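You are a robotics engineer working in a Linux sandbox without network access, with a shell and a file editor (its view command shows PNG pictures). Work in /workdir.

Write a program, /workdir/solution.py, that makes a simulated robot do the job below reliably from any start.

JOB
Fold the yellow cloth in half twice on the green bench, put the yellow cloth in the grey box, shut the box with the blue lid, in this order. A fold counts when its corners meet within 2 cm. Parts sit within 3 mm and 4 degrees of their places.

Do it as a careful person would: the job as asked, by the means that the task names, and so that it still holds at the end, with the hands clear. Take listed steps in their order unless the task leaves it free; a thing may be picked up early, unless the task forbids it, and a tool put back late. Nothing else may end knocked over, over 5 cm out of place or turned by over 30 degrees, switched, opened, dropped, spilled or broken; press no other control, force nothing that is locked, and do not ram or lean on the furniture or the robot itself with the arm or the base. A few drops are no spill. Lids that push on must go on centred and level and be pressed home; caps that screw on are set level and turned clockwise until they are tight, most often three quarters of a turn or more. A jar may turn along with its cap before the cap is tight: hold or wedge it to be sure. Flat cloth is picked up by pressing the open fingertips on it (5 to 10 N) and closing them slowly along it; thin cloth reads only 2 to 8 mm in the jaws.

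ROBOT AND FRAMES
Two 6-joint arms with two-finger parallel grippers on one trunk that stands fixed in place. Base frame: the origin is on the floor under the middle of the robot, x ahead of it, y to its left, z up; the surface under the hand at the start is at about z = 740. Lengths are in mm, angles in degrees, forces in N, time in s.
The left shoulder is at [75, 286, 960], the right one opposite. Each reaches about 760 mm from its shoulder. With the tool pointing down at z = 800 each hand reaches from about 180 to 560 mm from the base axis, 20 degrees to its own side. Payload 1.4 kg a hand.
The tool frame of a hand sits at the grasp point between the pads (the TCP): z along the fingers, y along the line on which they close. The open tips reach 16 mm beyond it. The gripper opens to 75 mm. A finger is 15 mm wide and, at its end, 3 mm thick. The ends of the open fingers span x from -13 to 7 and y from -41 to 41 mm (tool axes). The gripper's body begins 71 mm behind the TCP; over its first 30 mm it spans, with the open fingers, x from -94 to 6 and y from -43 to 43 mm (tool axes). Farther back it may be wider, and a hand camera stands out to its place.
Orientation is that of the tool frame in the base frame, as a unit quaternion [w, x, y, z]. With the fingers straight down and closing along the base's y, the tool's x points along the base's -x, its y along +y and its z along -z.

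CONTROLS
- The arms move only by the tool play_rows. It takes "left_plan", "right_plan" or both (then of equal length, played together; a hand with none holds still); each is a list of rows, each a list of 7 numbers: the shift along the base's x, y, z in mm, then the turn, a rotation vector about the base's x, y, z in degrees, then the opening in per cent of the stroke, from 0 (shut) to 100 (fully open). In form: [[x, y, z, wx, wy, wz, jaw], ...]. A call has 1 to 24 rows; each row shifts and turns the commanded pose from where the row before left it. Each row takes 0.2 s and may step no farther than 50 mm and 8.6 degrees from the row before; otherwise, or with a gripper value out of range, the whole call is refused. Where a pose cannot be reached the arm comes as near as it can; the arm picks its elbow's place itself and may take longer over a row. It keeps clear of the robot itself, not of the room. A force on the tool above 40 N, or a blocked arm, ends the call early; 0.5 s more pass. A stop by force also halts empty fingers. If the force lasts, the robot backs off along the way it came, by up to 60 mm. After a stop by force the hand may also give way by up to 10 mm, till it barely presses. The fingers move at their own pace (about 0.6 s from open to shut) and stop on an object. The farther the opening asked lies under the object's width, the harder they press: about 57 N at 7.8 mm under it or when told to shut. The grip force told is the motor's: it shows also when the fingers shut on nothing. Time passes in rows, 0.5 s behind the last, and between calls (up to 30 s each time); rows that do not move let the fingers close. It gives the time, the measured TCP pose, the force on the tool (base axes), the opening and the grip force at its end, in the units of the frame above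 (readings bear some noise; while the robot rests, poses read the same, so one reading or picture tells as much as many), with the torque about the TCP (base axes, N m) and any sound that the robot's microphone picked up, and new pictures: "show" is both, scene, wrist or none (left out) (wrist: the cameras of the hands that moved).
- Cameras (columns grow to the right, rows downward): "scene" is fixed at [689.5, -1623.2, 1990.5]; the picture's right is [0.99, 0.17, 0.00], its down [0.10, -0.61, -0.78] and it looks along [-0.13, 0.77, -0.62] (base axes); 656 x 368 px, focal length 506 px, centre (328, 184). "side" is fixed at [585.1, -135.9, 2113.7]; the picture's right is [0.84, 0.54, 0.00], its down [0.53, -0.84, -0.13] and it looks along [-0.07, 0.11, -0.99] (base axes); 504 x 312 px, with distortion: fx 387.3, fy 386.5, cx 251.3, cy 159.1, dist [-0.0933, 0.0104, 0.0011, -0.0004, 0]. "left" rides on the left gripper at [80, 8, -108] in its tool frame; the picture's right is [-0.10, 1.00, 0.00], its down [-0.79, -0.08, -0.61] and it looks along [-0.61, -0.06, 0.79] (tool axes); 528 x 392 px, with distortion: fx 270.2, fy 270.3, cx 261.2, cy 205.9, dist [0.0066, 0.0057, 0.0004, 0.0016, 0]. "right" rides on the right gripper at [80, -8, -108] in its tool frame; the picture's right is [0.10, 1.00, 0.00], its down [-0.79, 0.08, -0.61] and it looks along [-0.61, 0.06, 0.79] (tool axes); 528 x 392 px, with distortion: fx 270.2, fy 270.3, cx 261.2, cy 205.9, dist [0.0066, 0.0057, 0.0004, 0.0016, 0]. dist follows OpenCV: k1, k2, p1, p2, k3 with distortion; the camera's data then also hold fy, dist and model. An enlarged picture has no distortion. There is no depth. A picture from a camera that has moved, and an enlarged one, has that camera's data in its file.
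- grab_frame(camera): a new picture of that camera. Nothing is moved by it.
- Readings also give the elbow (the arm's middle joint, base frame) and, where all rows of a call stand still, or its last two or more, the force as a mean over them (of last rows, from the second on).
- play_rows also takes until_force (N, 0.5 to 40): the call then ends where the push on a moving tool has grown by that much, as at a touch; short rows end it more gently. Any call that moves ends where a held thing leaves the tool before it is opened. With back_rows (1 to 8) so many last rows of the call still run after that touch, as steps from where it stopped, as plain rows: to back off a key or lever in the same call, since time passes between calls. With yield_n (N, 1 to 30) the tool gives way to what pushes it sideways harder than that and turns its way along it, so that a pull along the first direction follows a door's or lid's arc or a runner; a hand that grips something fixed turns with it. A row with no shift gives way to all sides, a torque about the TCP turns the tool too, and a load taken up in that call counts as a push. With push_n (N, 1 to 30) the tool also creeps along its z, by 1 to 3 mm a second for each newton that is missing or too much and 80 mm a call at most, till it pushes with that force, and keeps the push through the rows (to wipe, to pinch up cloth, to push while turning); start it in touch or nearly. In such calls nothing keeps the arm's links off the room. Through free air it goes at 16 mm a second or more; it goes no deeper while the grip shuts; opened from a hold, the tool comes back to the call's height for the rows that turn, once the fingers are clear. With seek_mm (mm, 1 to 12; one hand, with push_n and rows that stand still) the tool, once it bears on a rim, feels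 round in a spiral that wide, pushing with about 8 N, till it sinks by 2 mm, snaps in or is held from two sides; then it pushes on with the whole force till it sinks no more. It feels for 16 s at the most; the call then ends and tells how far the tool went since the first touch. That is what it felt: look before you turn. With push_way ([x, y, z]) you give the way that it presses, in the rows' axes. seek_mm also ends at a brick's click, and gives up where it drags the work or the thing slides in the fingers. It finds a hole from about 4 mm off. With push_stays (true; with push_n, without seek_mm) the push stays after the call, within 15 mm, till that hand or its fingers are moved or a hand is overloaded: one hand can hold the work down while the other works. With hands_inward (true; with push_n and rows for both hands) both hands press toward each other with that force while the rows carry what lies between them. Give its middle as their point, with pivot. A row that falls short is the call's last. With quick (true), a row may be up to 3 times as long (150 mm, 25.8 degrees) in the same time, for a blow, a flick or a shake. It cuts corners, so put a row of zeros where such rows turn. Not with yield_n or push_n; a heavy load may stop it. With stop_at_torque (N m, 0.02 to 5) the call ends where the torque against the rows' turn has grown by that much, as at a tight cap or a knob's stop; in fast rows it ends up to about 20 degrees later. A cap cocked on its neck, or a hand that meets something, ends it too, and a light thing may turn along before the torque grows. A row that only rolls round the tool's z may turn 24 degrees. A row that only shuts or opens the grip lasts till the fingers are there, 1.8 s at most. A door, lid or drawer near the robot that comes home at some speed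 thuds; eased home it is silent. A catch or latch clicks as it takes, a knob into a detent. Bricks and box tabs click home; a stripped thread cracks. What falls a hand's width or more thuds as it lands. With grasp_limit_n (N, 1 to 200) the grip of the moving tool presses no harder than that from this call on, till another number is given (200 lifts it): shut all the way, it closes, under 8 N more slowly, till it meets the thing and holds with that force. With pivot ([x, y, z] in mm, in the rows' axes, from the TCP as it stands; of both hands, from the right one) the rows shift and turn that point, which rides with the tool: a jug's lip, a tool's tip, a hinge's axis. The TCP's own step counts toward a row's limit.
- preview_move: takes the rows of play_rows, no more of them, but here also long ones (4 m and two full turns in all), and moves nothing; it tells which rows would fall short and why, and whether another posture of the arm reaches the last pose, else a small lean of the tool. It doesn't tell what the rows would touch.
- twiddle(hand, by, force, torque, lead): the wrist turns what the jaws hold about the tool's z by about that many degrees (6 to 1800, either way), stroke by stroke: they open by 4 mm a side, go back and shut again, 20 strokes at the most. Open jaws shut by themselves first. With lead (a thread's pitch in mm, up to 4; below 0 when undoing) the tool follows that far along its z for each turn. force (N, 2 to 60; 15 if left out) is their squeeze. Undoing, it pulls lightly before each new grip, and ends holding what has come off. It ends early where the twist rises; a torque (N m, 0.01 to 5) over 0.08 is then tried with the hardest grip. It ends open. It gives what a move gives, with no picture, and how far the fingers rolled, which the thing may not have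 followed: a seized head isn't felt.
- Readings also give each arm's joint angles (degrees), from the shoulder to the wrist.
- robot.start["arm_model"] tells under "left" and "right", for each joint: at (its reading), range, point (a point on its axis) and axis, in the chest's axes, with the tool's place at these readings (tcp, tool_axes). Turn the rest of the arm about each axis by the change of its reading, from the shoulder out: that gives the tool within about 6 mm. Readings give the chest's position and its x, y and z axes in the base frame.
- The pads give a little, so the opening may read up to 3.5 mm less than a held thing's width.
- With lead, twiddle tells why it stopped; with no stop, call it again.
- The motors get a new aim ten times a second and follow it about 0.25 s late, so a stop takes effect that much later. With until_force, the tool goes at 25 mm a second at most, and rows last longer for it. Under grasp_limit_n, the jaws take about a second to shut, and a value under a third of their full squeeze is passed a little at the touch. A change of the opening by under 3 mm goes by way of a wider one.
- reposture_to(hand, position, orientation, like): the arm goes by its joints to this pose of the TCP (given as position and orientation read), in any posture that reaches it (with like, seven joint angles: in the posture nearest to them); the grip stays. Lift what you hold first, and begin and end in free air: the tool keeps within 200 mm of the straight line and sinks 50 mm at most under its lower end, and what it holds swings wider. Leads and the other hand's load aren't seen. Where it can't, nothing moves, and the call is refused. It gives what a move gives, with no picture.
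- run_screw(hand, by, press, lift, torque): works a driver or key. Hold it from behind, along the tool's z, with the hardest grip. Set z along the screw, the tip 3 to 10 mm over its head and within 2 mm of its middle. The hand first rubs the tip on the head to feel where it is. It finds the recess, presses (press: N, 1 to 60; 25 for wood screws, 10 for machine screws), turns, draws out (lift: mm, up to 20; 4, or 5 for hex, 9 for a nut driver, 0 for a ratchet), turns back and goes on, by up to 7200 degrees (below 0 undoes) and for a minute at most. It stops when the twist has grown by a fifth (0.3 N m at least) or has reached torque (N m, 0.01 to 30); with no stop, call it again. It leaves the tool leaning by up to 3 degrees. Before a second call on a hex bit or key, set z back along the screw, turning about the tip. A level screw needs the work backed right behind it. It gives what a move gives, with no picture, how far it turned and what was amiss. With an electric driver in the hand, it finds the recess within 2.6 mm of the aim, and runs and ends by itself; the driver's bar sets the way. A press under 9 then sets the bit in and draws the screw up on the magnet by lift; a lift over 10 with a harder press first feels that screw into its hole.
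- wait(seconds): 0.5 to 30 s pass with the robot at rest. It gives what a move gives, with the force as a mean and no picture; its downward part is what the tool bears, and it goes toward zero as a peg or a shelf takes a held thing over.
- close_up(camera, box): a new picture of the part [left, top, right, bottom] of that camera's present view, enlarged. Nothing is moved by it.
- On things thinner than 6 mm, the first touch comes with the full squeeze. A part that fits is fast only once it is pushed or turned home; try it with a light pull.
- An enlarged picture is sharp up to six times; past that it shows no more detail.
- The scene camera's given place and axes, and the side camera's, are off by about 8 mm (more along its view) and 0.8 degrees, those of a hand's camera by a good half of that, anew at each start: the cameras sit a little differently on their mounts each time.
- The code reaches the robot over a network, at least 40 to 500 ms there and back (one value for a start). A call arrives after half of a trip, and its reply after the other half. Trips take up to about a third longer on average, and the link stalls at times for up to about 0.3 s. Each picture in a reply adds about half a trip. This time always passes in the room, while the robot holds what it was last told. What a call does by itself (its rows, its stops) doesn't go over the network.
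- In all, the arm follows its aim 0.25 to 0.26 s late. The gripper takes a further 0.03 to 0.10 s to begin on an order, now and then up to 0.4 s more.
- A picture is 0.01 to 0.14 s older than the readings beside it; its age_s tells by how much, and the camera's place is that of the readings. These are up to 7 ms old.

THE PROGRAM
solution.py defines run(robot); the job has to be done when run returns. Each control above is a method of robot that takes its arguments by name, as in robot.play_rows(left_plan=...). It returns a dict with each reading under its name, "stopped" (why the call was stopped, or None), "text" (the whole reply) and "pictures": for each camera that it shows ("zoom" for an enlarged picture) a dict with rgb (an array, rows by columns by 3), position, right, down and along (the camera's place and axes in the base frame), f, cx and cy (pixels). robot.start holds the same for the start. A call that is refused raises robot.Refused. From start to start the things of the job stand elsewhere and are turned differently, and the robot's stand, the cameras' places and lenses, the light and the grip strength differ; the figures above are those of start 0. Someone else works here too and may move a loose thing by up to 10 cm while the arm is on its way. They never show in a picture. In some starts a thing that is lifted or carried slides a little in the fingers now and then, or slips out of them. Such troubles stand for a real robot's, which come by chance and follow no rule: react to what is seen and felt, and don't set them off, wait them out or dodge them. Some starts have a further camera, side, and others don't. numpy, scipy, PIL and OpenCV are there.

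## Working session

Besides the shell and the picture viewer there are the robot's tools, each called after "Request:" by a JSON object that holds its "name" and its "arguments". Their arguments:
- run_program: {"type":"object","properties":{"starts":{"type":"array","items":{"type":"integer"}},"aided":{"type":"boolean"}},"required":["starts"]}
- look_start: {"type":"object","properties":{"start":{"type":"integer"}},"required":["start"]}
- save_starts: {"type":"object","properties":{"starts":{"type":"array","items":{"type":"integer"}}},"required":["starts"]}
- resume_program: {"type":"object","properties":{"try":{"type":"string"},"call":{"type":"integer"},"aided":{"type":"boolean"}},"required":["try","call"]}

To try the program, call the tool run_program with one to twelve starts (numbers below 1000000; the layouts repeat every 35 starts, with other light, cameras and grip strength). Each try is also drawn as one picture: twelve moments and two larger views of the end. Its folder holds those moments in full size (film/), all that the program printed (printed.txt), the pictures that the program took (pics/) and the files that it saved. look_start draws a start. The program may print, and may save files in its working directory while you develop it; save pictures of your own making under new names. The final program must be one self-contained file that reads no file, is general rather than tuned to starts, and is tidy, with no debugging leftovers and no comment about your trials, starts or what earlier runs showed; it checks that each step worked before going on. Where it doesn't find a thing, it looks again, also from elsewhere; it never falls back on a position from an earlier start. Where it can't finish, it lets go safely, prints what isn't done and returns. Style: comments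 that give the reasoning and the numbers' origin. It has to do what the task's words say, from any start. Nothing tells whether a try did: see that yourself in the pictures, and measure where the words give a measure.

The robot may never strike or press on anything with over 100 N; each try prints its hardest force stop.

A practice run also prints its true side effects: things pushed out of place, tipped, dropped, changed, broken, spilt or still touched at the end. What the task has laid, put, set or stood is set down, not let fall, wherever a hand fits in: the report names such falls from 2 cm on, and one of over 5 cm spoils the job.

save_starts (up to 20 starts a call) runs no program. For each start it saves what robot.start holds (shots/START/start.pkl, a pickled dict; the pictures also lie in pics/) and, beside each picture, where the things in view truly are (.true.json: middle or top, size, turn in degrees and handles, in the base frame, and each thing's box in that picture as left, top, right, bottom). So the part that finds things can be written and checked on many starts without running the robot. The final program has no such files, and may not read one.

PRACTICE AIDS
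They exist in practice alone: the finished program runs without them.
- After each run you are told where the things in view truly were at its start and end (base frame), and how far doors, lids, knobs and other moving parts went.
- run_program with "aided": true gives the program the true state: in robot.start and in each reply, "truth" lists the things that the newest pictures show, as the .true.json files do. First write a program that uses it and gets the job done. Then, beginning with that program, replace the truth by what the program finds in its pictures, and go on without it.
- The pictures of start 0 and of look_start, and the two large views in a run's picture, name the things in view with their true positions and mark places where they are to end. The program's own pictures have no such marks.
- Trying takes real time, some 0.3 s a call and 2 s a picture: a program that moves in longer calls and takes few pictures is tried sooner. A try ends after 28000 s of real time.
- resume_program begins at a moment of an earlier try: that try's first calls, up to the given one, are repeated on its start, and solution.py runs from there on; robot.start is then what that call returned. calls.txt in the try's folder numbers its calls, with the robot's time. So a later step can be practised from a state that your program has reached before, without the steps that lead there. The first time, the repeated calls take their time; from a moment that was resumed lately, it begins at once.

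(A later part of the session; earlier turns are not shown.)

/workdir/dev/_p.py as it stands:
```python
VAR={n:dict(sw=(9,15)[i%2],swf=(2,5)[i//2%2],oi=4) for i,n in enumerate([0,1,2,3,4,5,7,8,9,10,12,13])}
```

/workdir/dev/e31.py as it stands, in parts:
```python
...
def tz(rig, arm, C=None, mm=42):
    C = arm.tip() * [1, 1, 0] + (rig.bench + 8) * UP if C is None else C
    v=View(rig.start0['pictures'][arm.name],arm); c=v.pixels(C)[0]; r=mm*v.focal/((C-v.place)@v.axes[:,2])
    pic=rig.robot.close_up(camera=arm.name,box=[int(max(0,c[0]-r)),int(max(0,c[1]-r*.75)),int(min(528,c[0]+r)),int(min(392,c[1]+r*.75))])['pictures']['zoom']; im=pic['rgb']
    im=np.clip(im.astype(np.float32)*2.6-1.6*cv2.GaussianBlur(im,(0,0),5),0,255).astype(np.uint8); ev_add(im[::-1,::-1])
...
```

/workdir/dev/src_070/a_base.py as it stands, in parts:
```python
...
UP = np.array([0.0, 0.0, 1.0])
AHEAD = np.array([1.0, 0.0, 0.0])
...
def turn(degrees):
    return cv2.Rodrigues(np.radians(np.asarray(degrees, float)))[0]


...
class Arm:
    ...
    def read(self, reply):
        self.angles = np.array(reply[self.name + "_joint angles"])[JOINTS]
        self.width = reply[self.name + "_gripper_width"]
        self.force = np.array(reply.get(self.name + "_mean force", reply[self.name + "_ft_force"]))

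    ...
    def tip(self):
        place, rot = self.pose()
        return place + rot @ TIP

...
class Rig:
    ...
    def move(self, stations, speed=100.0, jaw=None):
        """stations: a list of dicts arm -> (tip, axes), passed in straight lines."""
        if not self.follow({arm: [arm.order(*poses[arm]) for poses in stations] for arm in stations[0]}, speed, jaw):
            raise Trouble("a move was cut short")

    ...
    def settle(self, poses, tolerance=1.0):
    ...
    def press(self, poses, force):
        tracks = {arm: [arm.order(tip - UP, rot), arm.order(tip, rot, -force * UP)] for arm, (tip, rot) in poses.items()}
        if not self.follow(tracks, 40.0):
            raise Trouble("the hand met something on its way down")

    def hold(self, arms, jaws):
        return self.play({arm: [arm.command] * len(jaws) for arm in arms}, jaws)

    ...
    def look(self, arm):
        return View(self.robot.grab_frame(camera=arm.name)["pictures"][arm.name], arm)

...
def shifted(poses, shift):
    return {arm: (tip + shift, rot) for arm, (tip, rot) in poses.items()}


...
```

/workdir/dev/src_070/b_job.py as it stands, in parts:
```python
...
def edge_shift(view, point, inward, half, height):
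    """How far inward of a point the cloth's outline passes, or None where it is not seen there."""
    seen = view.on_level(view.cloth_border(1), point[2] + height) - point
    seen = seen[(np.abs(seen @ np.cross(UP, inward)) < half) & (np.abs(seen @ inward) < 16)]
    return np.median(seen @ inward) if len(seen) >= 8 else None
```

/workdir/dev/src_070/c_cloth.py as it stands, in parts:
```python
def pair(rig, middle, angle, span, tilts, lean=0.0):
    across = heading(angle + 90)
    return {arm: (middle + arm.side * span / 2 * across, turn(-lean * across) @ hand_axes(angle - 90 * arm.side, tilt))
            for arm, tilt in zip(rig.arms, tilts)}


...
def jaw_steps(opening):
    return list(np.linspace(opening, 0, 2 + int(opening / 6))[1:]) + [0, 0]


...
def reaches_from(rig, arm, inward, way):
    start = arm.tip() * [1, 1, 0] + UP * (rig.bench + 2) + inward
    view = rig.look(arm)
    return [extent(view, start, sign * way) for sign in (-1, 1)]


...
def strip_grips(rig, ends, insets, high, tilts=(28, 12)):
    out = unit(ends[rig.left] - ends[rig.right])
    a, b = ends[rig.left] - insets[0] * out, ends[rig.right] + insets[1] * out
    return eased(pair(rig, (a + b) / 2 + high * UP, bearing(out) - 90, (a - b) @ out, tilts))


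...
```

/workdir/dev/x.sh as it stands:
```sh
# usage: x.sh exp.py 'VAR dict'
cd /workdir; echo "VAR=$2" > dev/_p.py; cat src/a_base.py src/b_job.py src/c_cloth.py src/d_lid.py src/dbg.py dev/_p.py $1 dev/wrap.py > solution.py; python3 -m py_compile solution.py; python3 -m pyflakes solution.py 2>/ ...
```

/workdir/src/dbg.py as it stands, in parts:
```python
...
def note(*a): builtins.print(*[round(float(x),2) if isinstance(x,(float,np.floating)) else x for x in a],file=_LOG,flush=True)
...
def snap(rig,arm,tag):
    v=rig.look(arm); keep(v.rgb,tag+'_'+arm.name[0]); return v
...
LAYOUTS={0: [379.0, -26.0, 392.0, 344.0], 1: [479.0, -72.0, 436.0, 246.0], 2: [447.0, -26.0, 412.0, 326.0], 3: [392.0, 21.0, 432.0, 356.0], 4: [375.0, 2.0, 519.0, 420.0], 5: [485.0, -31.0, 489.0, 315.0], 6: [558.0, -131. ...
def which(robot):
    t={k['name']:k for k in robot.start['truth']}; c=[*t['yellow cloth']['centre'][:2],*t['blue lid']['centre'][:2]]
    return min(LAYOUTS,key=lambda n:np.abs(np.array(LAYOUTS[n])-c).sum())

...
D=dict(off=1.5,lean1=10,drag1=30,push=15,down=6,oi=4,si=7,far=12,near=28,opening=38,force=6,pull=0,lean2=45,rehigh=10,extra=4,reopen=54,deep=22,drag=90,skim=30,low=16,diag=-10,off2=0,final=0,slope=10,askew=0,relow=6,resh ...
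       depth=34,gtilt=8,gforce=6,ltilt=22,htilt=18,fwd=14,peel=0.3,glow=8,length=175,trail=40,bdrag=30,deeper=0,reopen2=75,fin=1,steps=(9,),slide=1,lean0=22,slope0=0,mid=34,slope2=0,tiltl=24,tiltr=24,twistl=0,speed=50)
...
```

```bash
cd /workdir && cat src/d_lid.py
```

```text
def knob_grip(lid, yaw, tilt):
    rot = turn(np.degrees(np.cross(UP, lid[1][:, 2]))) @ hand_axes(yaw, tilt)
    return lid[0] + 14.5 * lid[1][:, 2] + rot @ (TIP - [-1, 0, 7]), rot


def carried(grip, lid, goal):
    """The hand pose that brings the lid, held with this grip, to the goal."""
    change = goal[1] @ lid[1].T
    return goal[0] + change @ (grip[0] - lid[0]), change @ grip[1]


def plan_lid(arm, lid, goal, aligned):
    best = np.inf, None, None
    own = wrap(bearing(lid[1][:, 0]), 90)
    for yaw in (own + np.arange(-90, 91, 90) if aligned else np.arange(-90, 91, 15)):
        for tilt in range(5, 30 if aligned else 55, 5):
            grip = knob_grip(lid, yaw, tilt)
            for quarter in range(4):
                end = goal[0], turn(UP * 90 * quarter) @ goal[1]
                twist = abs(wrap(bearing(end[1][:, 0]) - bearing(lid[1][:, 0])))
                cost = tilt + 0.1 * twist + 0.1 * abs(yaw)
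                poses = grip, carried(grip, lid, end)
                if cost < best[0] and all(arm.reaches(tip + UP * high, rot, 8.0 if tilt < 35 else 4.0)
                                          for tip, rot in poses for high in (0, 65 if aligned else 35)):
                    best = cost, (yaw, tilt), end
    return best[1:]


def take_lid(rig, arm, lid, yaw, tilt):
    grip = {arm: knob_grip(lid, yaw, tilt)}
    rig.travel(raised(grip, 90), 55)
    rig.move([shifted(grip, 35 * UP)], 70)
    lid, sides = trace_slab([rig.look(arm)], LID, lid, [5, 5, 1, 0.3, 0.3, 3])
    if sides < 2:
        raise Trouble("the lid has been moved")
    grip = {arm: knob_grip(lid, yaw, tilt)}
    rig.move([shifted(grip, 3 * UP)], 50)
    rig.settle(grip, 1.5)
    rig.hold([arm], [40, 30, 20, 10, 10])
    show(rig, "knob", [arm], grip)  #D
    if not 15 < arm.width < 35:
        raise Trouble("the fingers missed the knob")
    in_hand = (arm.tip(), arm.pose()[1]), lid
    arm.trim = np.zeros(6)
    rig.move([shifted(grip, 20 * UP)], 40)
    return lid_in_hand(rig, arm, in_hand)


def lid_in_hand(rig, arm, in_hand):
    """Where the held lid is now; gives the hand's pose and the lid's."""
    if not 15 < arm.width < 35:
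        raise Trouble("the lid slipped out of the fingers")
    hand = arm.tip(), arm.pose()[1]
    view = rig.look(arm)
    keep(view.rgb, "held"); note("expect", carried(in_hand[1], in_hand[0], hand)[0], arm.width)  #D
    lid, sides = trace_slab([view], LID, carried(in_hand[1], in_hand[0], hand), [3, 3, 1.5, 1, 1, 3])
    return hand, lid


def release_lid(rig, arm):
    rig.hold([arm], [28, 34, 42, 50, 50])
    arm.trim = np.zeros(6)
    hand = {arm: (arm.tip(), arm.pose()[1])}
    rig.move([raised(hand, 40), raised(hand, 90)], 70)


def relay(rig, arm, lid):
    room = rig.room()
    rim = np.array([[a, b, 0] for a in (-1, 0, 1) for b in (-1, 0, 1)]) * LID.half
    sites = [np.array([x, y, rig.bench + LID.top]) for x in range(340, 500, 10) for y in range(-80, 90, 10)]
    site = min(sites, key=lambda site: 3 * max(0, 25 - room(site + rim).min()) + math.hypot(site[0] - 400, site[1]))
    grip, goal = plan_lid(arm, lid, (site, np.eye(3)), False)
    note("relay", site, grip)  #D
    if grip is None:
        raise Trouble("the lid is out of reach")
    hand, lid = take_lid(rig, arm, lid, *grip)
    over = np.r_[goal[0][:2], max(lid[0][2], goal[0][2] + 14)], goal[1]
    rig.places["lid"] = goal
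    rig.move([{arm: carried(hand, lid, between(lid, over, t))} for t in (0.25, 0.5, 0.75, 1)], 100)
    hand, lid = lid_in_hand(rig, arm, (hand, lid))
    poses = {arm: carried(hand, lid, goal)}
    rig.move([shifted(poses, 3 * UP)], 40)
    rig.press(poses, 3)
    show(rig, "set", [arm], poses)  #D
    rig.move([poses], 40)
    release_lid(rig, arm)


def put_on(rig, lid, grip, goal):
    arm = rig.right
    hand, lid = take_lid(rig, arm, lid, *grip)
    over = goal[0] + 16 * UP, goal[1]
    high = np.r_[lid[0][:2], max(lid[0][2], over[0][2])], lid[1]
    rig.move([{arm: carried(hand, lid, high)}], 60)
    rig.places["lid"] = goal
    rig.move([{arm: carried(hand, lid, between(high, over, t))} for t in (0.25, 0.5, 0.75, 1)], 100)
    hand, lid = lid_in_hand(rig, arm, (hand, lid))
    poses = {arm: carried(hand, lid, goal)}
    rig.move([shifted(poses, 10 * UP)], 30)
    rig.settle(shifted(poses, 10 * UP), 0.7)
    truth(rig, "above")  #D
    rig.press(poses, 5)
    show(rig, "seat", [arm], poses); truth(rig, "seat")  #D
    rig.press(poses, 12)
    show(rig, "home", [arm], poses); truth(rig, "home")  #D
    rig.move([poses], 40)
    release_lid(rig, arm)


def seat_miss(lid, box):
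    """How far the lid is from its seat: sideways and in height (mm), turned and tipped (degrees)."""
    miss = lid[0] - box[0] - UP * LID.depth
    return (math.hypot(*miss[:2]), abs(miss[2]), abs(wrap(bearing(lid[1][:, 0]) - bearing(box[1][:, 0]), 90)),
            math.degrees(math.acos(min(1.0, lid[1][2, 2]))))


def shut(rig):
    guess, box = rig.places["lid"], rig.places["box"]
    arm = rig.left if guess is None or guess[0][1] > 110 else rig.right
    rig.travel({other: rig.home(other) for other in rig.arms if other is not arm})
    lid = locate(rig, LID, arm, None if guess is None else guess[0][2])[0]
    note("seat miss", np.round(seat_miss(lid, box), 1))  #D
    if np.all(np.array(seat_miss(lid, box)) < [3, 3, 2, 1.5]):
        return True
    grip = None
    if arm is rig.right and lid[0][2] < rig.bench + LID.top + 5:
        box = locate(rig, BOX, arm)[0]
        grip, goal = plan_lid(arm, lid, (box[0] + UP * LID.depth, box[1]), True)
        note("put on", grip)  #D
    if grip is None:
        relay(rig, arm, lid)
    else:
        put_on(rig, lid, grip, goal)
    return False


def let_go(rig):
    """Sets down whatever the hands hold, opens them and takes them clear."""
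    holding = [arm for arm in rig.arms if arm.width > max(EMPTY, arm.jaw + 1)]
    for arm in rig.arms:
        arm.trim = np.zeros(6)
    if holding:
        drop = max(0.0, min(arm.tip()[2] for arm in holding) - rig.bench - 12)
        rig.follow({arm: [(arm.command[0] - drop * UP, arm.command[1])] for arm in holding}, 40, until_force=15)
    for arm in rig.arms:
        rig.hold([arm], [max(arm.width, jaw) for jaw in (10, 20, 30, 40, 45, 45)])
    lift = {arm: max(0.0, rig.bench + 110 - arm.tip()[2]) * UP for arm in rig.arms}
    rig.follow({arm: [(arm.command[0] + lift[arm] + [0, aside * arm.side, 0], arm.command[1]) for aside in (0, 50)] for arm in rig.arms}, 70)


def persist(rig, step, rounds):
    """Each round of a step looks first, and says so if it finds its work done; else it acts."""
    for _ in range(rounds):
        try:
            if step(rig):
                return True
        except (Trouble, rig.robot.Refused) as trouble:
            print(f"{step.__name__}: {trouble}")
            note("TROUBLE", step.__name__, trouble)  #D
            let_go(rig)
    return False


def run(robot):
    rig = Rig(robot)
    setup(rig)  #D
    steps = [(fold, 8, "fold the cloth in half twice"), (stow, 6, "put the cloth in the box"), (shut, 10, "shut the box")]
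    while steps and persist(rig, *steps[0][:2]):
        steps.pop(0)
    rig.travel({arm: rig.home(arm) for arm in rig.arms})
    print("Not done: " + "; ".join(step[2] for step in steps) if steps else "Done.")
    note("END", len(steps))  #D
```

```bash
cd /workdir && sed -n 300,410p src/a_base.py; cat dev/wrap.py; cat dev/l.sh; cat dev/ev.py; cat dev/e31.py
```

```text
        lowest = labels[-1][labels[-1] > 0]
        if len(lowest) == 0:
            continue
        rows, columns = np.nonzero(labels == np.bincount(lowest).argmax())
        end = rows < rows.min() + 8
        apex = np.array([left + (columns[end].mean() + 0.5) / 4 - 0.5, top + rows.min() / 4 - 0.5])
        around = np.linspace(np.pi, 2 * np.pi, 9)
        if rows.min() > 8 and np.ptp(columns[end]) < 40 and view.at(
                view.yellow, apex + 6 * np.c_[np.cos(around), np.sin(around)]).all():
            found[sign] = apex
    return found


def outline_miss(points, corners, bows):
    nearest, miss, normals = np.full(len(points), 1e9), np.zeros(len(points)), np.zeros((len(points), 2))
    for k in range(4):
        edge = corners[(k + 1) % 4] - corners[k]
        length = np.linalg.norm(edge)
        normal = np.array([edge[1], -edge[0]]) / length
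        along = (points - corners[k]) @ edge / length ** 2
        within = np.clip(along, 0, 1)
        off = (points - corners[k]) @ normal - np.sin(np.pi * np.outer(within, 1 + np.arange(EDGE_TERMS))) @ bows[k]
        distance = np.hypot(off, (along - within) * length)
        closer = distance < nearest
        nearest[closer], miss[closer], normals[closer] = distance[closer], np.copysign(distance, off)[closer], normal
    return miss, normals


def find_cloth(views, bench):
    """Rough corners, anticlockwise, from a vote of all views on a grid over the bench."""
    votes = 0
    for view in views:
        pixels = view.pixels(GRID + UP * bench)
        votes = votes + view.at(view.yellow, pixels).astype(int) - view.at(view.green, pixels)
    labels, count = ndimage.label(ndimage.binary_opening(votes.reshape(GRID.shape[:2]) > 0, iterations=2))
    if count == 0:
        return None
    cells = GRID[labels == 1 + np.bincount(labels.ravel())[1:].argmax()][:, :2]
    corners = cv2.boxPoints(cv2.minAreaRect(cells.astype(np.float32))).astype(float)
    corners = corners[np.argsort([bearing(c) for c in corners - corners.mean(axis=0)])]
    return np.c_[corners, np.full(4, bench)]


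class Sheet:
    """The outline of the cloth as it lies: four corners, anticlockwise, and four wavy edges."""

    def __init__(self, corners, bows):
        self.corners, self.bows = corners, bows
        self.middle = corners.mean(axis=0)
        self.edges = np.roll(corners, -1, axis=0) - corners
        self.lengths = np.linalg.norm(self.edges, axis=1)
        self.normals = np.cross(self.edges, UP) / self.lengths[:, None]

    def facing(self, way):
        return int(np.argmax(self.normals @ way))

    def on_edge(self, k, share=0.5):
        bow = self.bows[k] @ np.sin(np.pi * share * (1 + np.arange(EDGE_TERMS)))
        return self.corners[k] + share * self.edges[k] + bow * self.normals[k]


def trace_sheet(views, bench, thickness, guess=None):
    corners = find_cloth(views, bench) if guess is None else guess
    if corners is None:
        return None
    points, weights = [], []
    for view in views:
        seen = view.on_level(view.cloth_border(4), bench + 2)
        sight = seen - view.place
        normals = outline_miss(seen[:, :2], corners[:, :2], np.zeros((4, EDGE_TERMS)))[1]
        slope = (sight[:, :2] * normals).sum(axis=1) / -sight[:, 2]
        hidden = thickness * np.maximum(slope, 0)
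        points.append(seen[:, :2] - normals * hidden[:, None] / 2)
        weights.append(1 / np.hypot(np.linalg.norm(sight, axis=1) / 250 * np.hypot(1, slope), hidden / 2))
    points, weights = np.vstack(points), np.concatenate(weights)
    near = np.abs(outline_miss(points, corners[:, :2], np.zeros((4, EDGE_TERMS)))[0]) < 45
    points, weights = points[near], weights[near]

    def miss(x):
        return outline_miss(points, x[:8].reshape(4, 2), x[8:].reshape(4, -1))[0] * weights

    x = fit([(miss, np.arange(8 + 4 * EDGE_TERMS))], np.r_[corners[:, :2].ravel(), np.zeros(4 * EDGE_TERMS)],
            np.r_[np.full(8, 10.0), np.tile(4.0 / (1 + np.arange(EDGE_TERMS)), 4)], [20, 10, 6, 4, 3, 3])
    sheet = Sheet(np.c_[x[:8].reshape(4, 2), np.full(4, bench)], x[8:].reshape(4, -1))
    sheet.points = points
    return sheet


def calibrate(arms, views, corners, bench, bench_sigma=3.0):
    shape = 9 + 4 * EDGE_TERMS
    mean = [np.r_[corners[:, :2].ravel(), bench, np.zeros(4 * EDGE_TERMS)]]
    sigma = [np.r_[np.full(8, 50.0), bench_sigma, np.tile(10.0 / (1 + np.arange(EDGE_TERMS)), 4)]]
    own, blocks, edges = {}, [], []
    for arm in arms:
        own[arm] = sum(map(len, mean)) + np.arange(len(ERROR_MEAN))
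        mean.append(ERROR_MEAN)
        sigma.append(ERROR_SIGMA)

    def edge_block(view, rays, moments):
        cameras = {}

        def miss(x):
            key = x[shape:].tobytes()
            if key not in cameras:
                cameras[key] = view.arm.camera(view.angles, x[shape:-6], moments, x[-6:])
            place, axes = cameras[key]
            ways = rays @ axes.T
            depth = (x[8] + 1.5 - place[2]) / np.minimum(ways[:, 2], -0.05)
            off, normals = outline_miss(place[:2] + ways[:, :2] * depth[:, None],
                                        x[:8].reshape(4, 2), x[9:shape].reshape(4, -1))
            slant = np.abs(ways[:, 2]) / np.hypot(ways[:, 2], (ways[:, :2] * normals).sum(axis=1))

_run=run
def run(robot):
    import traceback
    try: _run(robot)
    except Done: pass
    except BaseException as e: note('TROUBLE crash',repr(e),[f'{f.name}:{f.lineno}' for f in traceback.extract_tb(e.__traceback__)][1:])
cd /workdir; date; n=$(ls runs | tail -1 | cut -c1-3)
for d in $(ls -dv runs/${n}_*); do echo "${d##*start}: $(grep -E "$1" $d/log.txt | grep -v 'moved. [123] ' | sed -E 's/\.0\b//g; s/array//g; s/stopped in row//; s/the commanded pose is now the measured one//' | cut -c1-${W:-150} | tr '\n' '|')"; done
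import sys,glob,cv2,numpy as np,os
runs=sorted(os.listdir('/workdir/runs')); n=sys.argv[1] if len(sys.argv)>1 and sys.argv[1]!='-' else runs[-1][:3]
ds=sorted(glob.glob(f'/workdir/runs/{n}_*'),key=lambda d:int(d.split('start')[-1]))
if len(sys.argv)>2: ds=ds[int(sys.argv[2]):int(sys.argv[3])]
ims=[]
for d in ds:
    if os.path.exists(d+'/ev.png'):
        im=cv2.imread(d+'/ev.png'); im=cv2.resize(im,None,fx=float(os.environ.get("S",.7)),fy=float(os.environ.get("S",.7)),interpolation=cv2.INTER_AREA); cv2.putText(im,d.split('start')[-1],(3,20),0,0.7,(255,255,255),2); ims.append(im[:,:int(os.environ.get("X",1900))])
W=max(i.shape[1] for i in ims); ims=[np.pad(i,((0,3),(0,W+4-i.shape[1]),(0,0))) for i in ims]
c=max(1,1750//W)
while len(ims)%c: ims.append(ims[0]*0)
cv2.imwrite('/workdir/dev/m.png',np.vstack([np.hstack(ims[k:k+c]) for k in range(0,len(ims),c)]))
def let_go(rig): raise Done
def tz(rig, arm, C=None, mm=42):
    C = arm.tip() * [1, 1, 0] + (rig.bench + 8) * UP if C is None else C
    v=View(rig.start0['pictures'][arm.name],arm); c=v.pixels(C)[0]; r=mm*v.focal/((C-v.place)@v.axes[:,2])
    pic=rig.robot.close_up(camera=arm.name,box=[int(max(0,c[0]-r)),int(max(0,c[1]-r*.75)),int(min(528,c[0]+r)),int(min(392,c[1]+r*.75))])['pictures']['zoom']; im=pic['rgb']
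    im=np.clip(im.astype(np.float32)*2.6-1.6*cv2.GaussianBlur(im,(0,0),5),0,255).astype(np.uint8); ev_add(im[::-1,::-1])
def pinch_strip(rig, ends, out):
    left, right, opening = rig.left, rig.right, P["opening"]
    near = strip_grips(rig, ends, (-6, -4), 26)
    rig.move([near], 80)
    rig.settle(near, 2)
    for arm in rig.arms:
        shift = edge_shift(rig.look(arm), ends[arm], -arm.side * out, opening / 2 + 8, 1)
        ends[arm] = ends[arm] - arm.side * shift * out
    hands = rig.arms
    grips = strip_grips(rig, ends, (P['oi'], P["si"]), 1)
    if P['sw']:
        top = {left: strip_grips(rig, ends, (P['swi'], P['si']), 1)[left], right: grips[right]}
        rig.move([shifted(top, 9 * UP)], 80, opening)
        rig.press({right: top[right]}, P['force']); rig.press({left: top[left]}, P['swf'])
        tip, rot = top[left]
        rig.follow({left: [left.order(tip - P['sw'] * out, rot, -P['swf'] * UP)]}, 20)
        back = strip_grips(rig, ends, (-8, P['si']), 14)[left]
        rig.move([{left: (tip - P['sw'] * out + 12 * UP, rot)}, {left: back}], 60)
        shift = edge_shift(rig.look(left), ends[left], -out, opening / 2 + 8, 1); note('swept', shift)
        ends[left] = ends[left] - shift * out
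        grips = strip_grips(rig, ends, (P['oi'], P["si"]), 1)
    edge = {left: grips[left]}
    rig.move([shifted(edge if P['sw'] else grips, 9 * UP)], 80, opening)
    rig.settle(shifted(edge, 9 * UP), 0.7)
    rig.press(grips, P["force"]); tz(rig, left)
    rig.hold(hands, jaw_steps(opening)); tz(rig, left)
    note("extents", [reaches_from(rig, arm, -arm.side * 30 * out, np.cross(out, UP)) for arm in hands], left.width, right.width)
    for arm in hands: arm.trim = np.zeros(6)
    ridge, deep = (strip_grips(rig, ends, (inset, P["si"]), 10, (32, 20)) for inset in (P["oi"], P["deep"]))
    low = {left: (deep[left][0] + (P["relow"] - 10) * UP + P["reshift"] * np.cross(out, UP), deep[left][1])}
    rig.move([grips, shifted(ridge, 4 * UP), ridge], 60)
    rig.hold([left], [10, 25, P["reopen"], P["reopen"]]); tz(rig, left)
    rig.move([{left: shifted(poses, 4 * UP)[left]} for poses in (ridge, deep)] + [low], 50)
    rig.settle(low, 1.5)
    rig.hold([left], jaw_steps(P["reopen"])); tz(rig, left, left.tip()+15*out)
    note("regrip", reaches_from(rig, left, -30 * out, np.cross(out, UP)), left.width, rig.right.width)
    raise Done
D.update(sw=0,swi=11,swf=3)
```

```bash
cd /workdir && python3 - <<'E'
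import re
s=open('src/dbg.py').read()
s=s.replace("def which(robot):\n","def which(robot):\n    if 'truth' not in robot.start: return -1\n")
open('src/dbg.py','w').write(s)
E
sed -n 2,6p dev/e31.py >> src/dbg.py
cat > dev/e.py <<'E'
def let_go(rig): raise Done
def pinch_strip(rig, ends, out):
    left, right, opening = rig.left, rig.right, P["opening"]
    near = strip_grips(rig, ends, (-6, -4), 26)
    rig.move([near], 80)
    rig.settle(near, 2)
    for arm in rig.arms:
        shift = edge_shift(rig.look(arm), ends[arm], -arm.side * out, opening / 2 + 8, 1)
        ends[arm] = ends[arm] - arm.side * shift * out
    grips = strip_grips(rig, ends, (P['oi'], P["si"]), 1)
    spine = {right: grips[right]}
    rig.move([shifted(spine, 9 * UP)], 80, P['o_r'])
    rig.press(spine, P['force']); rig.hold([right], jaw_steps(P['o_r'])); right.trim = np.zeros(6)
    tz(rig, left, ends[left] + 8 * UP); rig.move([spine], 40)
    for h in P['hs']:
        spine = {right: strip_grips(rig, ends, (P['oi'], P['si'] + P['s'] * h / 45), h, (28, 22))[right]}
        rig.move([spine], 40); tz(rig, left, ends[left] + 8 * UP)
    shift = edge_shift(rig.look(left), ends[left], -out, opening / 2 + 8, 1); note('arch', shift, right.width)
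    edge = {left: strip_grips(rig, ends, (P['i'], P['si']), 1, (30, 22))[left]}
    rig.move([shifted(edge, 12 * UP)], 60, P['o_l']); rig.settle(shifted(edge, 9 * UP), 1.5)
    rig.press(edge, P['f']); rig.hold([left], jaw_steps(P['o_l'])); left.trim = np.zeros(6); tz(rig, left, left.tip() + 15 * out)
    note("extents", reaches_from(rig, left, -30 * out, np.cross(out, UP)), left.width, right.width)
    rig.move([edge, strip_grips(rig, ends, (P['i'], P['si']), 45, (30, 22))], 40); tz(rig, left, left.tip() + 15 * out - 15 * UP)
    note("regrip", left.width, right.width)
    raise Done
D.update(o_r=38,hs=(12,25,45),s=0,i=20,o_l=50,f=4)
E
bash dev/x.sh dev/e.py "{0:dict(),1:dict(),2:dict(s=12),3:dict(s=12),4:dict(o_r=56),5:dict(o_r=56),7:dict(o_r=56,s=12),8:dict(o_r=56,s=12),9:dict(o_r=75),10:dict(o_r=75),11:dict(o_r=75,s=12),12:dict(o_r=75,s=12)}"
```

```text
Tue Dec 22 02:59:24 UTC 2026
```

Request:
{"name": "run_program", "arguments": {"starts": [0,1,2,3,4,5,7,8,9,10,11,12], "aided": true}}

```text
start 0: the program ran to its end; ended at 101 s after 69 calls; force stops 0; side effects: gc cloth is still touched; picture: runs/076_start0/film.png
truly, at the start (base frame, mm): yellow cloth middle [379.0, -26.0, 741.0]; green bench top [549.0, 0.0, 740.0], turned -90.0 degrees; box top [400.0, -320.0, 744.0], turned -90.0 degrees; blue lid middle [392.0, 344.0, 758.0], turned -119.0 degrees; grey box middle [400.0, -320.0, 762.0], turned -90.0 degrees
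truly, at the end (base frame, mm): yellow cloth middle [420.0, 8.0, 756.0]; green bench top [549.0, 0.0, 740.0], turned -90.0 degrees; box top [400.0, -320.0, 744.0], turned -90.0 degrees; blue lid middle [392.0, 344.0, 758.0], turned -119.0 degrees; grey box middle [400.0, -320.0, 762.0], turned -90.0 degrees

start 1: the program ran to its end; ended at 96 s after 71 calls; force stops 0; side effects: gc cloth is still touched; picture: runs/076_start1/film.png
truly, at the start (base frame, mm): yellow cloth middle [479.0, -72.0, 741.0]; green bench top [599.0, -50.0, 740.0], turned -90.0 degrees; box top [450.0, -370.0, 744.0], turned -90.0 degrees; blue lid middle [436.0, 246.0, 758.0], turned 1.0 degrees; grey box middle [450.0, -370.0, 762.0], turned -90.0 degrees
truly, at the end (base frame, mm): yellow cloth middle [424.0, -67.0, 756.0]; green bench top [599.0, -50.0, 740.0], turned -90.0 degrees; box top [450.0, -370.0, 744.0], turned -90.0 degrees; blue lid middle [436.0, 246.0, 758.0], turned 1.0 degrees; grey box middle [450.0, -370.0, 762.0], turned -90.0 degrees

start 2: the program ran to its end; ended at 97 s after 70 calls; force stops 0; side effects: gc cloth is still touched; picture: runs/076_start2/film.png
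truly, at the start (base frame, mm): yellow cloth middle [447.0, -26.0, 741.0]; green bench top [549.0, -50.0, 740.0], turned -90.0 degrees; box top [400.0, -370.0, 744.0], turned -90.0 degrees; blue lid middle [412.0, 326.0, 758.0], turned -103.0 degrees; grey box middle [400.0, -370.0, 762.0], turned -90.0 degrees
truly, at the end (base frame, mm): yellow cloth middle [397.0, 19.0, 754.0]; green bench top [549.0, -50.0, 740.0], turned -90.0 degrees; box top [400.0, -370.0, 744.0], turned -90.0 degrees; blue lid middle [412.0, 326.0, 758.0], turned -103.0 degrees; grey box middle [400.0, -370.0, 762.0], turned -90.0 degrees

start 3: the program ran to its end; ended at 98 s after 69 calls; force stops 0; side effects: gc cloth is still touched; picture: runs/076_start3/film.png
truly, at the start (base frame, mm): yellow cloth middle [392.0, 21.0, 741.0]; green bench top [549.0, 0.0, 740.0], turned -90.0 degrees; box top [400.0, -320.0, 744.0], turned -90.0 degrees; blue lid middle [432.0, 356.0, 758.0], turned 54.0 degrees; grey box middle [400.0, -320.0, 762.0], turned -90.0 degrees
truly, at the end (base frame, mm): yellow cloth middle [410.0, 12.0, 754.0]; green bench top [549.0, 0.0, 740.0], turned -90.0 degrees; box top [400.0, -320.0, 744.0], turned -90.0 degrees; blue lid middle [432.0, 356.0, 758.0], turned 54.0 degrees; grey box middle [400.0, -320.0, 762.0], turned -90.0 degrees

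start 4: the program ran to its end; ended at 104 s after 73 calls; force stops 0; side effects: gc cloth is still touched; picture: runs/076_start4/film.png
truly, at the start (base frame, mm): yellow cloth middle [375.0, 2.0, 741.0]; green bench top [549.0, 0.0, 740.0], turned -90.0 degrees; box top [400.0, -320.0, 744.0], turned -90.0 degrees; blue lid middle [519.0, 420.0, 758.0], turned 106.0 degrees; grey box middle [400.0, -320.0, 762.0], turned -90.0 degrees
truly, at the end (base frame, mm): yellow cloth middle [411.0, 15.0, 761.0]; green bench top [549.0, 0.0, 740.0], turned -90.0 degrees; box top [400.0, -320.0, 744.0], turned -90.0 degrees; blue lid middle [519.0, 420.0, 758.0], turned 106.0 degrees; grey box middle [400.0, -320.0, 762.0], turned -90.0 degrees

start 5: the program ran to its end; ended at 168 s after 70 calls; force stops 0; side effects: gc cloth is still touched; picture: runs/076_start5/film.png
truly, at the start (base frame, mm): yellow cloth middle [485.0, -31.0, 741.0]; green bench top [649.0, 0.0, 740.0], turned -90.0 degrees; box top [500.0, -320.0, 744.0], turned -90.0 degrees; blue lid middle [489.0, 315.0, 758.0], turned -133.0 degrees; grey box middle [500.0, -320.0, 762.0], turned -90.0 degrees
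truly, at the end (base frame, mm): yellow cloth middle [487.0, -20.0, 761.0]; green bench top [649.0, 0.0, 740.0], turned -90.0 degrees; box top [500.0, -320.0, 744.0], turned -90.0 degrees; blue lid middle [489.0, 315.0, 758.0], turned -133.0 degrees; grey box middle [500.0, -320.0, 762.0], turned -90.0 degrees

start 7: the program ran to its end; ended at 118 s after 70 calls; force stops 0; side effects: gc cloth is still touched; picture: runs/076_start7/film.png
truly, at the start (base frame, mm): yellow cloth middle [515.0, -38.0, 741.0]; green bench top [649.0, -50.0, 740.0], turned -90.0 degrees; box top [500.0, -370.0, 744.0], turned -90.0 degrees; blue lid middle [479.0, 251.0, 758.0], turned -159.0 degrees; grey box middle [500.0, -370.0, 762.0], turned -90.0 degrees
truly, at the end (base frame, mm): yellow cloth middle [460.0, -54.0, 756.0]; green bench top [649.0, -50.0, 740.0], turned -90.0 degrees; box top [500.0, -370.0, 744.0], turned -90.0 degrees; blue lid middle [479.0, 251.0, 758.0], turned -159.0 degrees; grey box middle [500.0, -370.0, 762.0], turned -90.0 degrees

start 8: the program ran to its end; ended at 69 s after 48 calls; force stops 0; side effects: none; picture: runs/076_start8/film.png
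truly, at the start (base frame, mm): yellow cloth middle [514.0, -42.0, 741.0]; green bench top [649.0, -50.0, 740.0], turned -90.0 degrees; box top [500.0, -370.0, 744.0], turned -90.0 degrees; blue lid middle [570.0, 317.0, 758.0], turned 94.0 degrees; grey box middle [500.0, -370.0, 762.0], turned -90.0 degrees
truly, at the end (base frame, mm): yellow cloth middle [456.0, 14.0, 742.0]; green bench top [649.0, -50.0, 740.0], turned -90.0 degrees; box top [500.0, -370.0, 744.0], turned -90.0 degrees; blue lid middle [570.0, 317.0, 758.0], turned 94.0 degrees; grey box middle [500.0, -370.0, 762.0], turned -90.0 degrees

start 9: the program ran to its end; ended at 104 s after 68 calls; force stops 0; side effects: gc cloth is still touched; picture: runs/076_start9/film.png
truly, at the start (base frame, mm): yellow cloth middle [396.0, -46.0, 741.0]; green bench top [549.0, 0.0, 740.0], turned -90.0 degrees; box top [400.0, -320.0, 744.0], turned -90.0 degrees; blue lid middle [459.0, 301.0, 758.0], turned -161.0 degrees; grey box middle [400.0, -320.0, 762.0], turned -90.0 degrees
truly, at the end (base frame, mm): yellow cloth middle [412.0, -21.0, 762.0]; green bench top [549.0, 0.0, 740.0], turned -90.0 degrees; box top [400.0, -320.0, 744.0], turned -90.0 degrees; blue lid middle [459.0, 301.0, 758.0], turned -161.0 degrees; grey box middle [400.0, -320.0, 762.0], turned -90.0 degrees

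start 10: the program ran to its end; ended at 116 s after 67 calls; force stops 0; side effects: gc cloth is still touched; picture: runs/076_start10/film.png
truly, at the start (base frame, mm): yellow cloth middle [380.0, -56.0, 741.0]; green bench top [549.0, -50.0, 740.0], turned -90.0 degrees; box top [400.0, -370.0, 744.0], turned -90.0 degrees; blue lid middle [454.0, 301.0, 758.0], turned 178.0 degrees; grey box middle [400.0, -370.0, 762.0], turned -90.0 degrees
truly, at the end (base frame, mm): yellow cloth middle [422.0, -4.0, 766.0]; green bench top [549.0, -50.0, 740.0], turned -90.0 degrees; box top [400.0, -370.0, 744.0], turned -90.0 degrees; blue lid middle [454.0, 301.0, 758.0], turned 178.0 degrees; grey box middle [400.0, -370.0, 762.0], turned -90.0 degrees

start 11: the program ran to its end; ended at 126 s after 68 calls; force stops 0; side effects: gc cloth is still touched; picture: runs/076_start11/film.png
truly, at the start (base frame, mm): yellow cloth middle [448.0, -67.0, 741.0]; green bench top [549.0, -100.0, 740.0], turned -90.0 degrees; box top [400.0, -420.0, 744.0], turned -90.0 degrees; blue lid middle [377.0, 327.0, 758.0], turned 161.0 degrees; grey box middle [400.0, -420.0, 762.0], turned -90.0 degrees
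truly, at the end (base frame, mm): yellow cloth middle [404.0, 5.0, 757.0]; green bench top [549.0, -100.0, 740.0], turned -90.0 degrees; box top [400.0, -420.0, 744.0], turned -90.0 degrees; blue lid middle [377.0, 327.0, 758.0], turned 161.0 degrees; grey box middle [400.0, -420.0, 762.0], turned -90.0 degrees

start 12: the program ran to its end; ended at 111 s after 70 calls; force stops 0; side effects: gc cloth is still touched; picture: runs/076_start12/film.png
truly, at the start (base frame, mm): yellow cloth middle [458.0, -19.0, 741.0]; green bench top [599.0, 0.0, 740.0], turned -90.0 degrees; box top [450.0, -320.0, 744.0], turned -90.0 degrees; blue lid middle [472.0, 371.0, 758.0], turned 111.0 degrees; grey box middle [450.0, -320.0, 762.0], turned -90.0 degrees
truly, at the end (base frame, mm): yellow cloth middle [411.0, 16.0, 759.0]; green bench top [599.0, 0.0, 740.0], turned -90.0 degrees; box top [450.0, -320.0, 744.0], turned -90.0 degrees; blue lid middle [472.0, 371.0, 758.0], turned 111.0 degrees; grey box middle [450.0, -320.0, 762.0], turned -90.0 degrees
```

```bash
cd /workdir && W=90 bash dev/l.sh 'TROUBLE|^extents|regrip |arch|VAR'; S=.55 python3 dev/ev.py -
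```

```text
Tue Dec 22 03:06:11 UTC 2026
0: VAR {}|arch 10.17 1.8|extents [125, 123] 3.5 1.8|regrip 3.5 1.8|
1: VAR {}|arch None 1.7|extents [133, 122] 3.3 1.7|regrip 3.3 1.7|
2: VAR {'s': 12}|arch 9.97 1.8|extents [131, 123] 4.1 1.8|regrip 4.1 1.8|
3: VAR {'s': 12}|arch 12.64 1.9|extents [124, 124] 3.3 1.9|regrip 3.2 1.9|
4: VAR {'o_r': 56}|arch None 3.3|extents [134, 116] 2.8 3.3|regrip 2.8 3.3|
5: VAR {'o_r': 56}|arch 13.88 3.4|extents [117, 123] 2.3 3.4|regrip 2.3 3.4|
7: VAR {'o_r': 56, 's': 12}|arch 3.02 2.9|extents [140, 113] 3 2.9|regrip 3 2.9|
8: VAR {'o_r': 56, 's': 12}|TROUBLE crash TypeError("unsupported operand type(s) for *: 'int' and 'NoneType'") ['run:1|
9: VAR {'o_r': 75}|arch None 3|extents [119, 116] 3.7 3|regrip 3.7 3|
10: VAR {'o_r': 75}|arch None 3.6|extents [119, 111] 4.4 3.6|regrip 4.4 3.6|
11: VAR {'o_r': 75, 's': 12}|arch None 3.4|extents [122, 117] 5.3 3.4|regrip 4.6 3.4|
12: VAR {'o_r': 75, 's': 12}|arch None 3.5|extents [118, 116] 6.4 3.5|regrip 6.3 3.5|
```

View /workdir/dev/m.png

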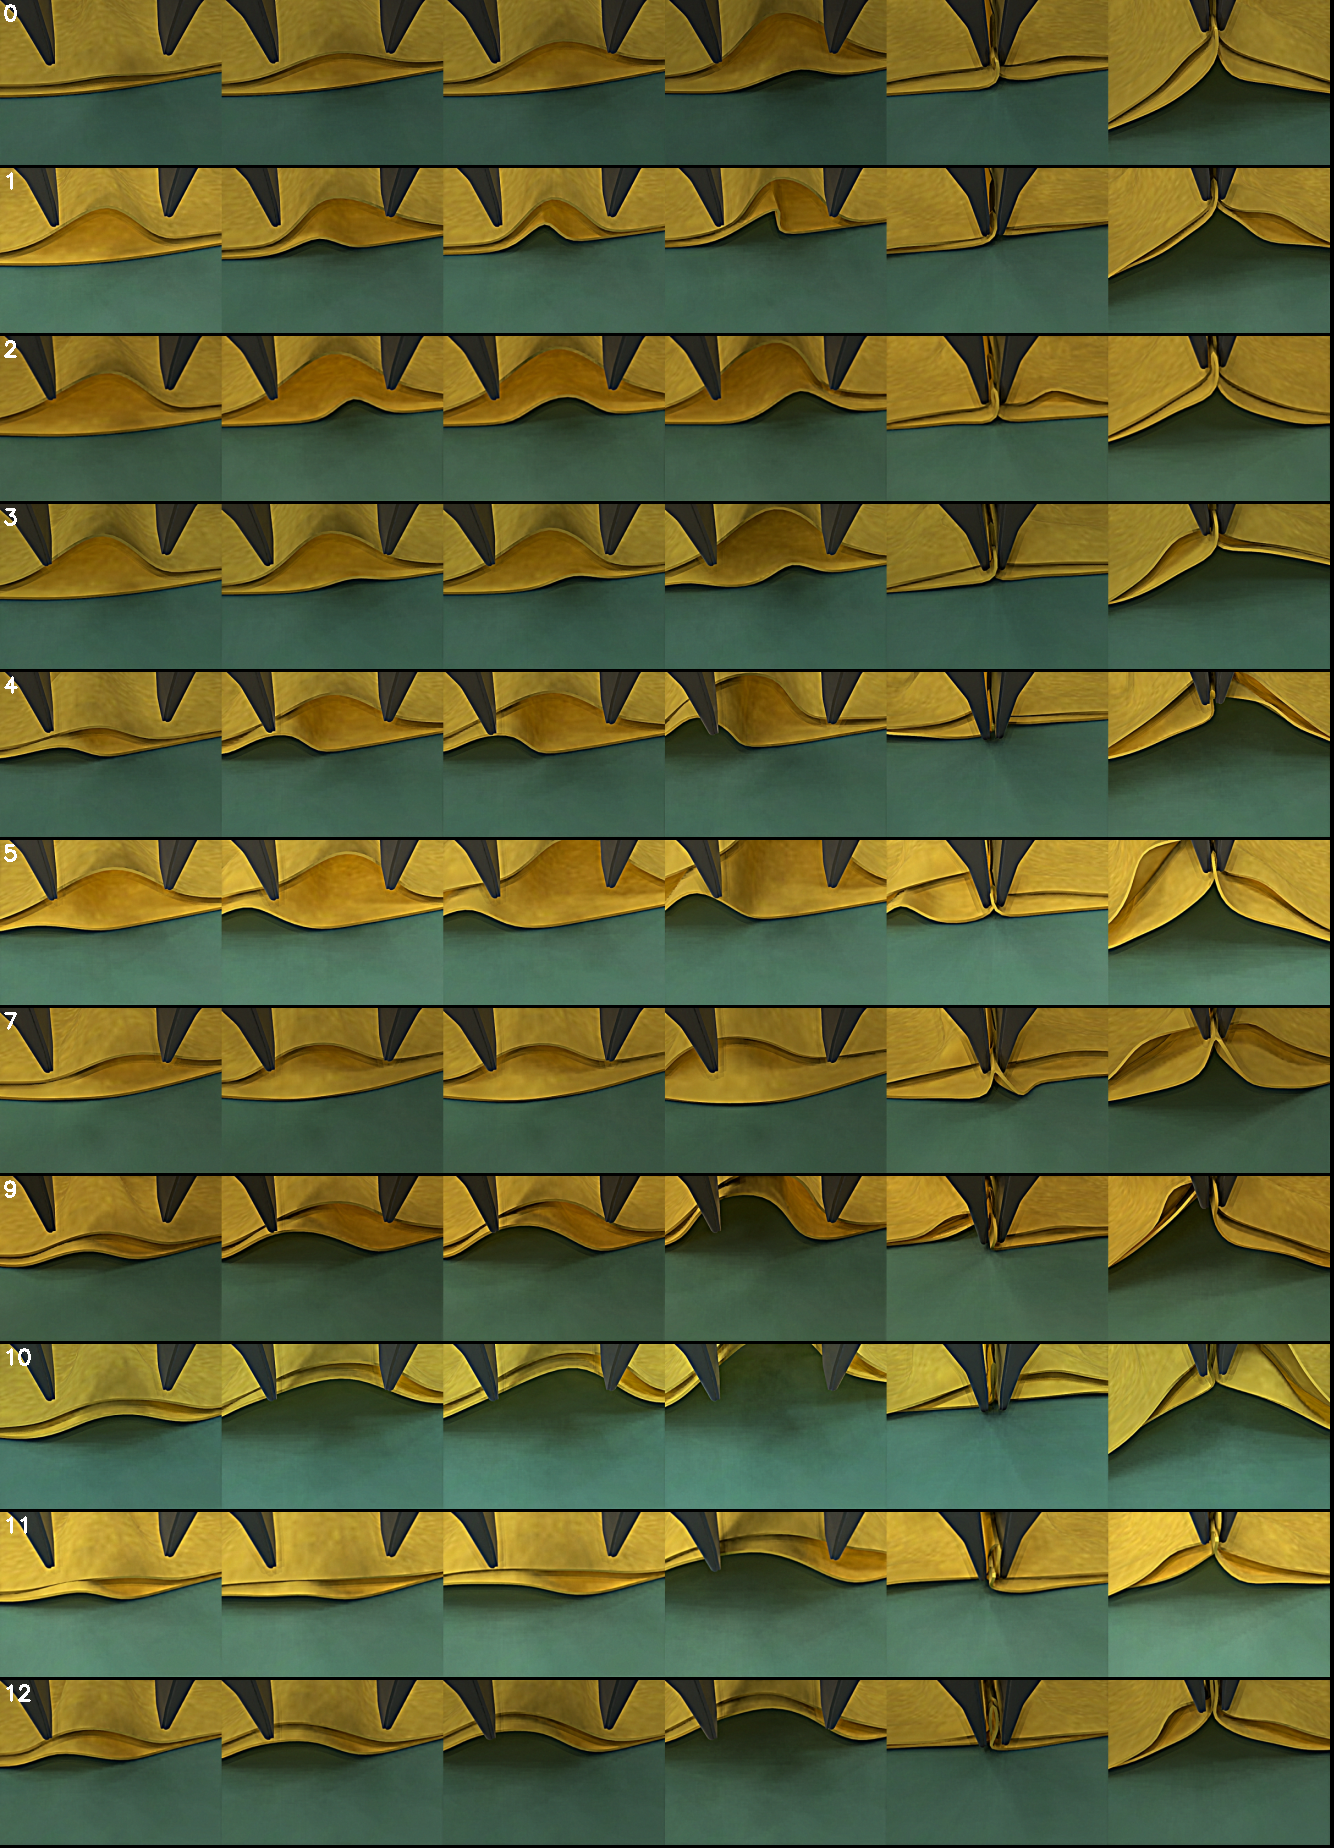

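```bash
cd /workdir && cp dev/e.py dev/e32.py && cat > dev/e.py <<'E'
def let_go(rig): raise Done
def pinch_strip(rig, ends, out):
    left, right, opening = rig.left, rig.right, P["opening"]
    near = strip_grips(rig, ends, (-6, -4), 26)
    rig.move([near], 80)
    rig.settle(near, 2)
    for arm in rig.arms:
        shift = edge_shift(rig.look(arm), ends[arm], -arm.side * out, opening / 2 + 8, 1)
        if shift is None: note('TROUBLE no edge', arm.name); snap(rig, arm, 'noedge'); continue
        ends[arm] = ends[arm] - arm.side * shift * out
    spine = {right: strip_grips(rig, ends, (0, P["si"]), 1)[right]}
    rig.move([shifted(spine, 9 * UP)], 80, P['o_r']); rig.settle(shifted(spine, 9 * UP))
    rig.press(spine, P['force']); rig.hold([right], jaw_steps(P['o_r'])); right.trim = np.zeros(6)
    rig.move([spine, {right: strip_grips(rig, ends, (0, P['si'] + P['s']), P['h'], (28, 22))[right]}], 40)
    edge = {left: strip_grips(rig, ends, (P['i'], P['si']), 1, (30, 22))[left]}
    rig.hold([left], [P['o_l']]); tz(rig, left, ends[left] + 8 * UP)
    rig.move([shifted(edge, 25 * UP), shifted(edge, 9 * UP)], 60); rig.settle(shifted(edge, 9 * UP), 1.5)
    rig.press(edge, P['f']); rig.hold([left], jaw_steps(P['o_l'])); left.trim = np.zeros(6); tz(rig, left, left.tip() + 15 * out)
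    inset = edge_shift(rig.look(left), left.tip() * [1, 1, 0] + rig.bench * UP + 10 * out, -out, 30, 1)
    inset = 12 if inset is None else 10 - inset
    note("extents", reaches_from(rig, left, -30 * out, np.cross(out, UP)), left.width, right.width, inset)
    span = np.linalg.norm(ends[left] - ends[right]) - P['si'] - inset - P['loose']
    grips = strip_grips(rig, ends, (P['i'], np.linalg.norm(ends[left] - ends[right]) - P['i'] - span), 1, (30, 22))
    rig.move([edge], 40); rig.move([shifted(grips, 30 * UP)], 40); tz(rig, left, left.tip() + 15 * out - 15 * UP)
    return grips
def packet_laying(rig, site, span):
    drop, drag = (rig.size - P['o_r']) / 2, P["drag"]
    end, path = site - AHEAD * (drop - rig.size / 4), []
    for back, high, aside, lean, slope in (
            (drop + drag + 10, drop + 12, P["diag"], 22, 0), (drop + drag - 30, drop - 14, P["diag"], 26, P["slope"]),
            (drag - 5, 34, 0, 45, P["slope"]), (drag - 30, 22, 0, 45, 0), (0, 16, 0, 45, 0)):
        poses = pair(rig, end + [back, aside, high], 0, span, (24, 24), lean)
        path.append({arm: (tip - UP * arm.side * slope / 2, turn(UP * toe) @ rot) for (arm, (tip, rot)), toe in zip(poses.items(), P["toes2"])})
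    return path
_carry = carry
def carry(rig, stations, speed):
    if len(stations) == 4 and len(stations[0]) == 2 and abs(np.linalg.norm(stations[0][rig.left][0] - stations[0][rig.right][0]) - 130) < 30 and stations[0][rig.left][0][2] < rig.bench + 20: stations = stations[1:]
    _carry(rig, stations, speed)
D.update(o_r=38,h=45,s=12,i=24,o_l=52,f=4,loose=0,only2=1)
E
bash dev/x.sh dev/e.py "{n:dict(o_r=75,slope=3) for n in (1,3,5,8,10,12)}"
```

```text
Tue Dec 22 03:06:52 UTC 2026
```

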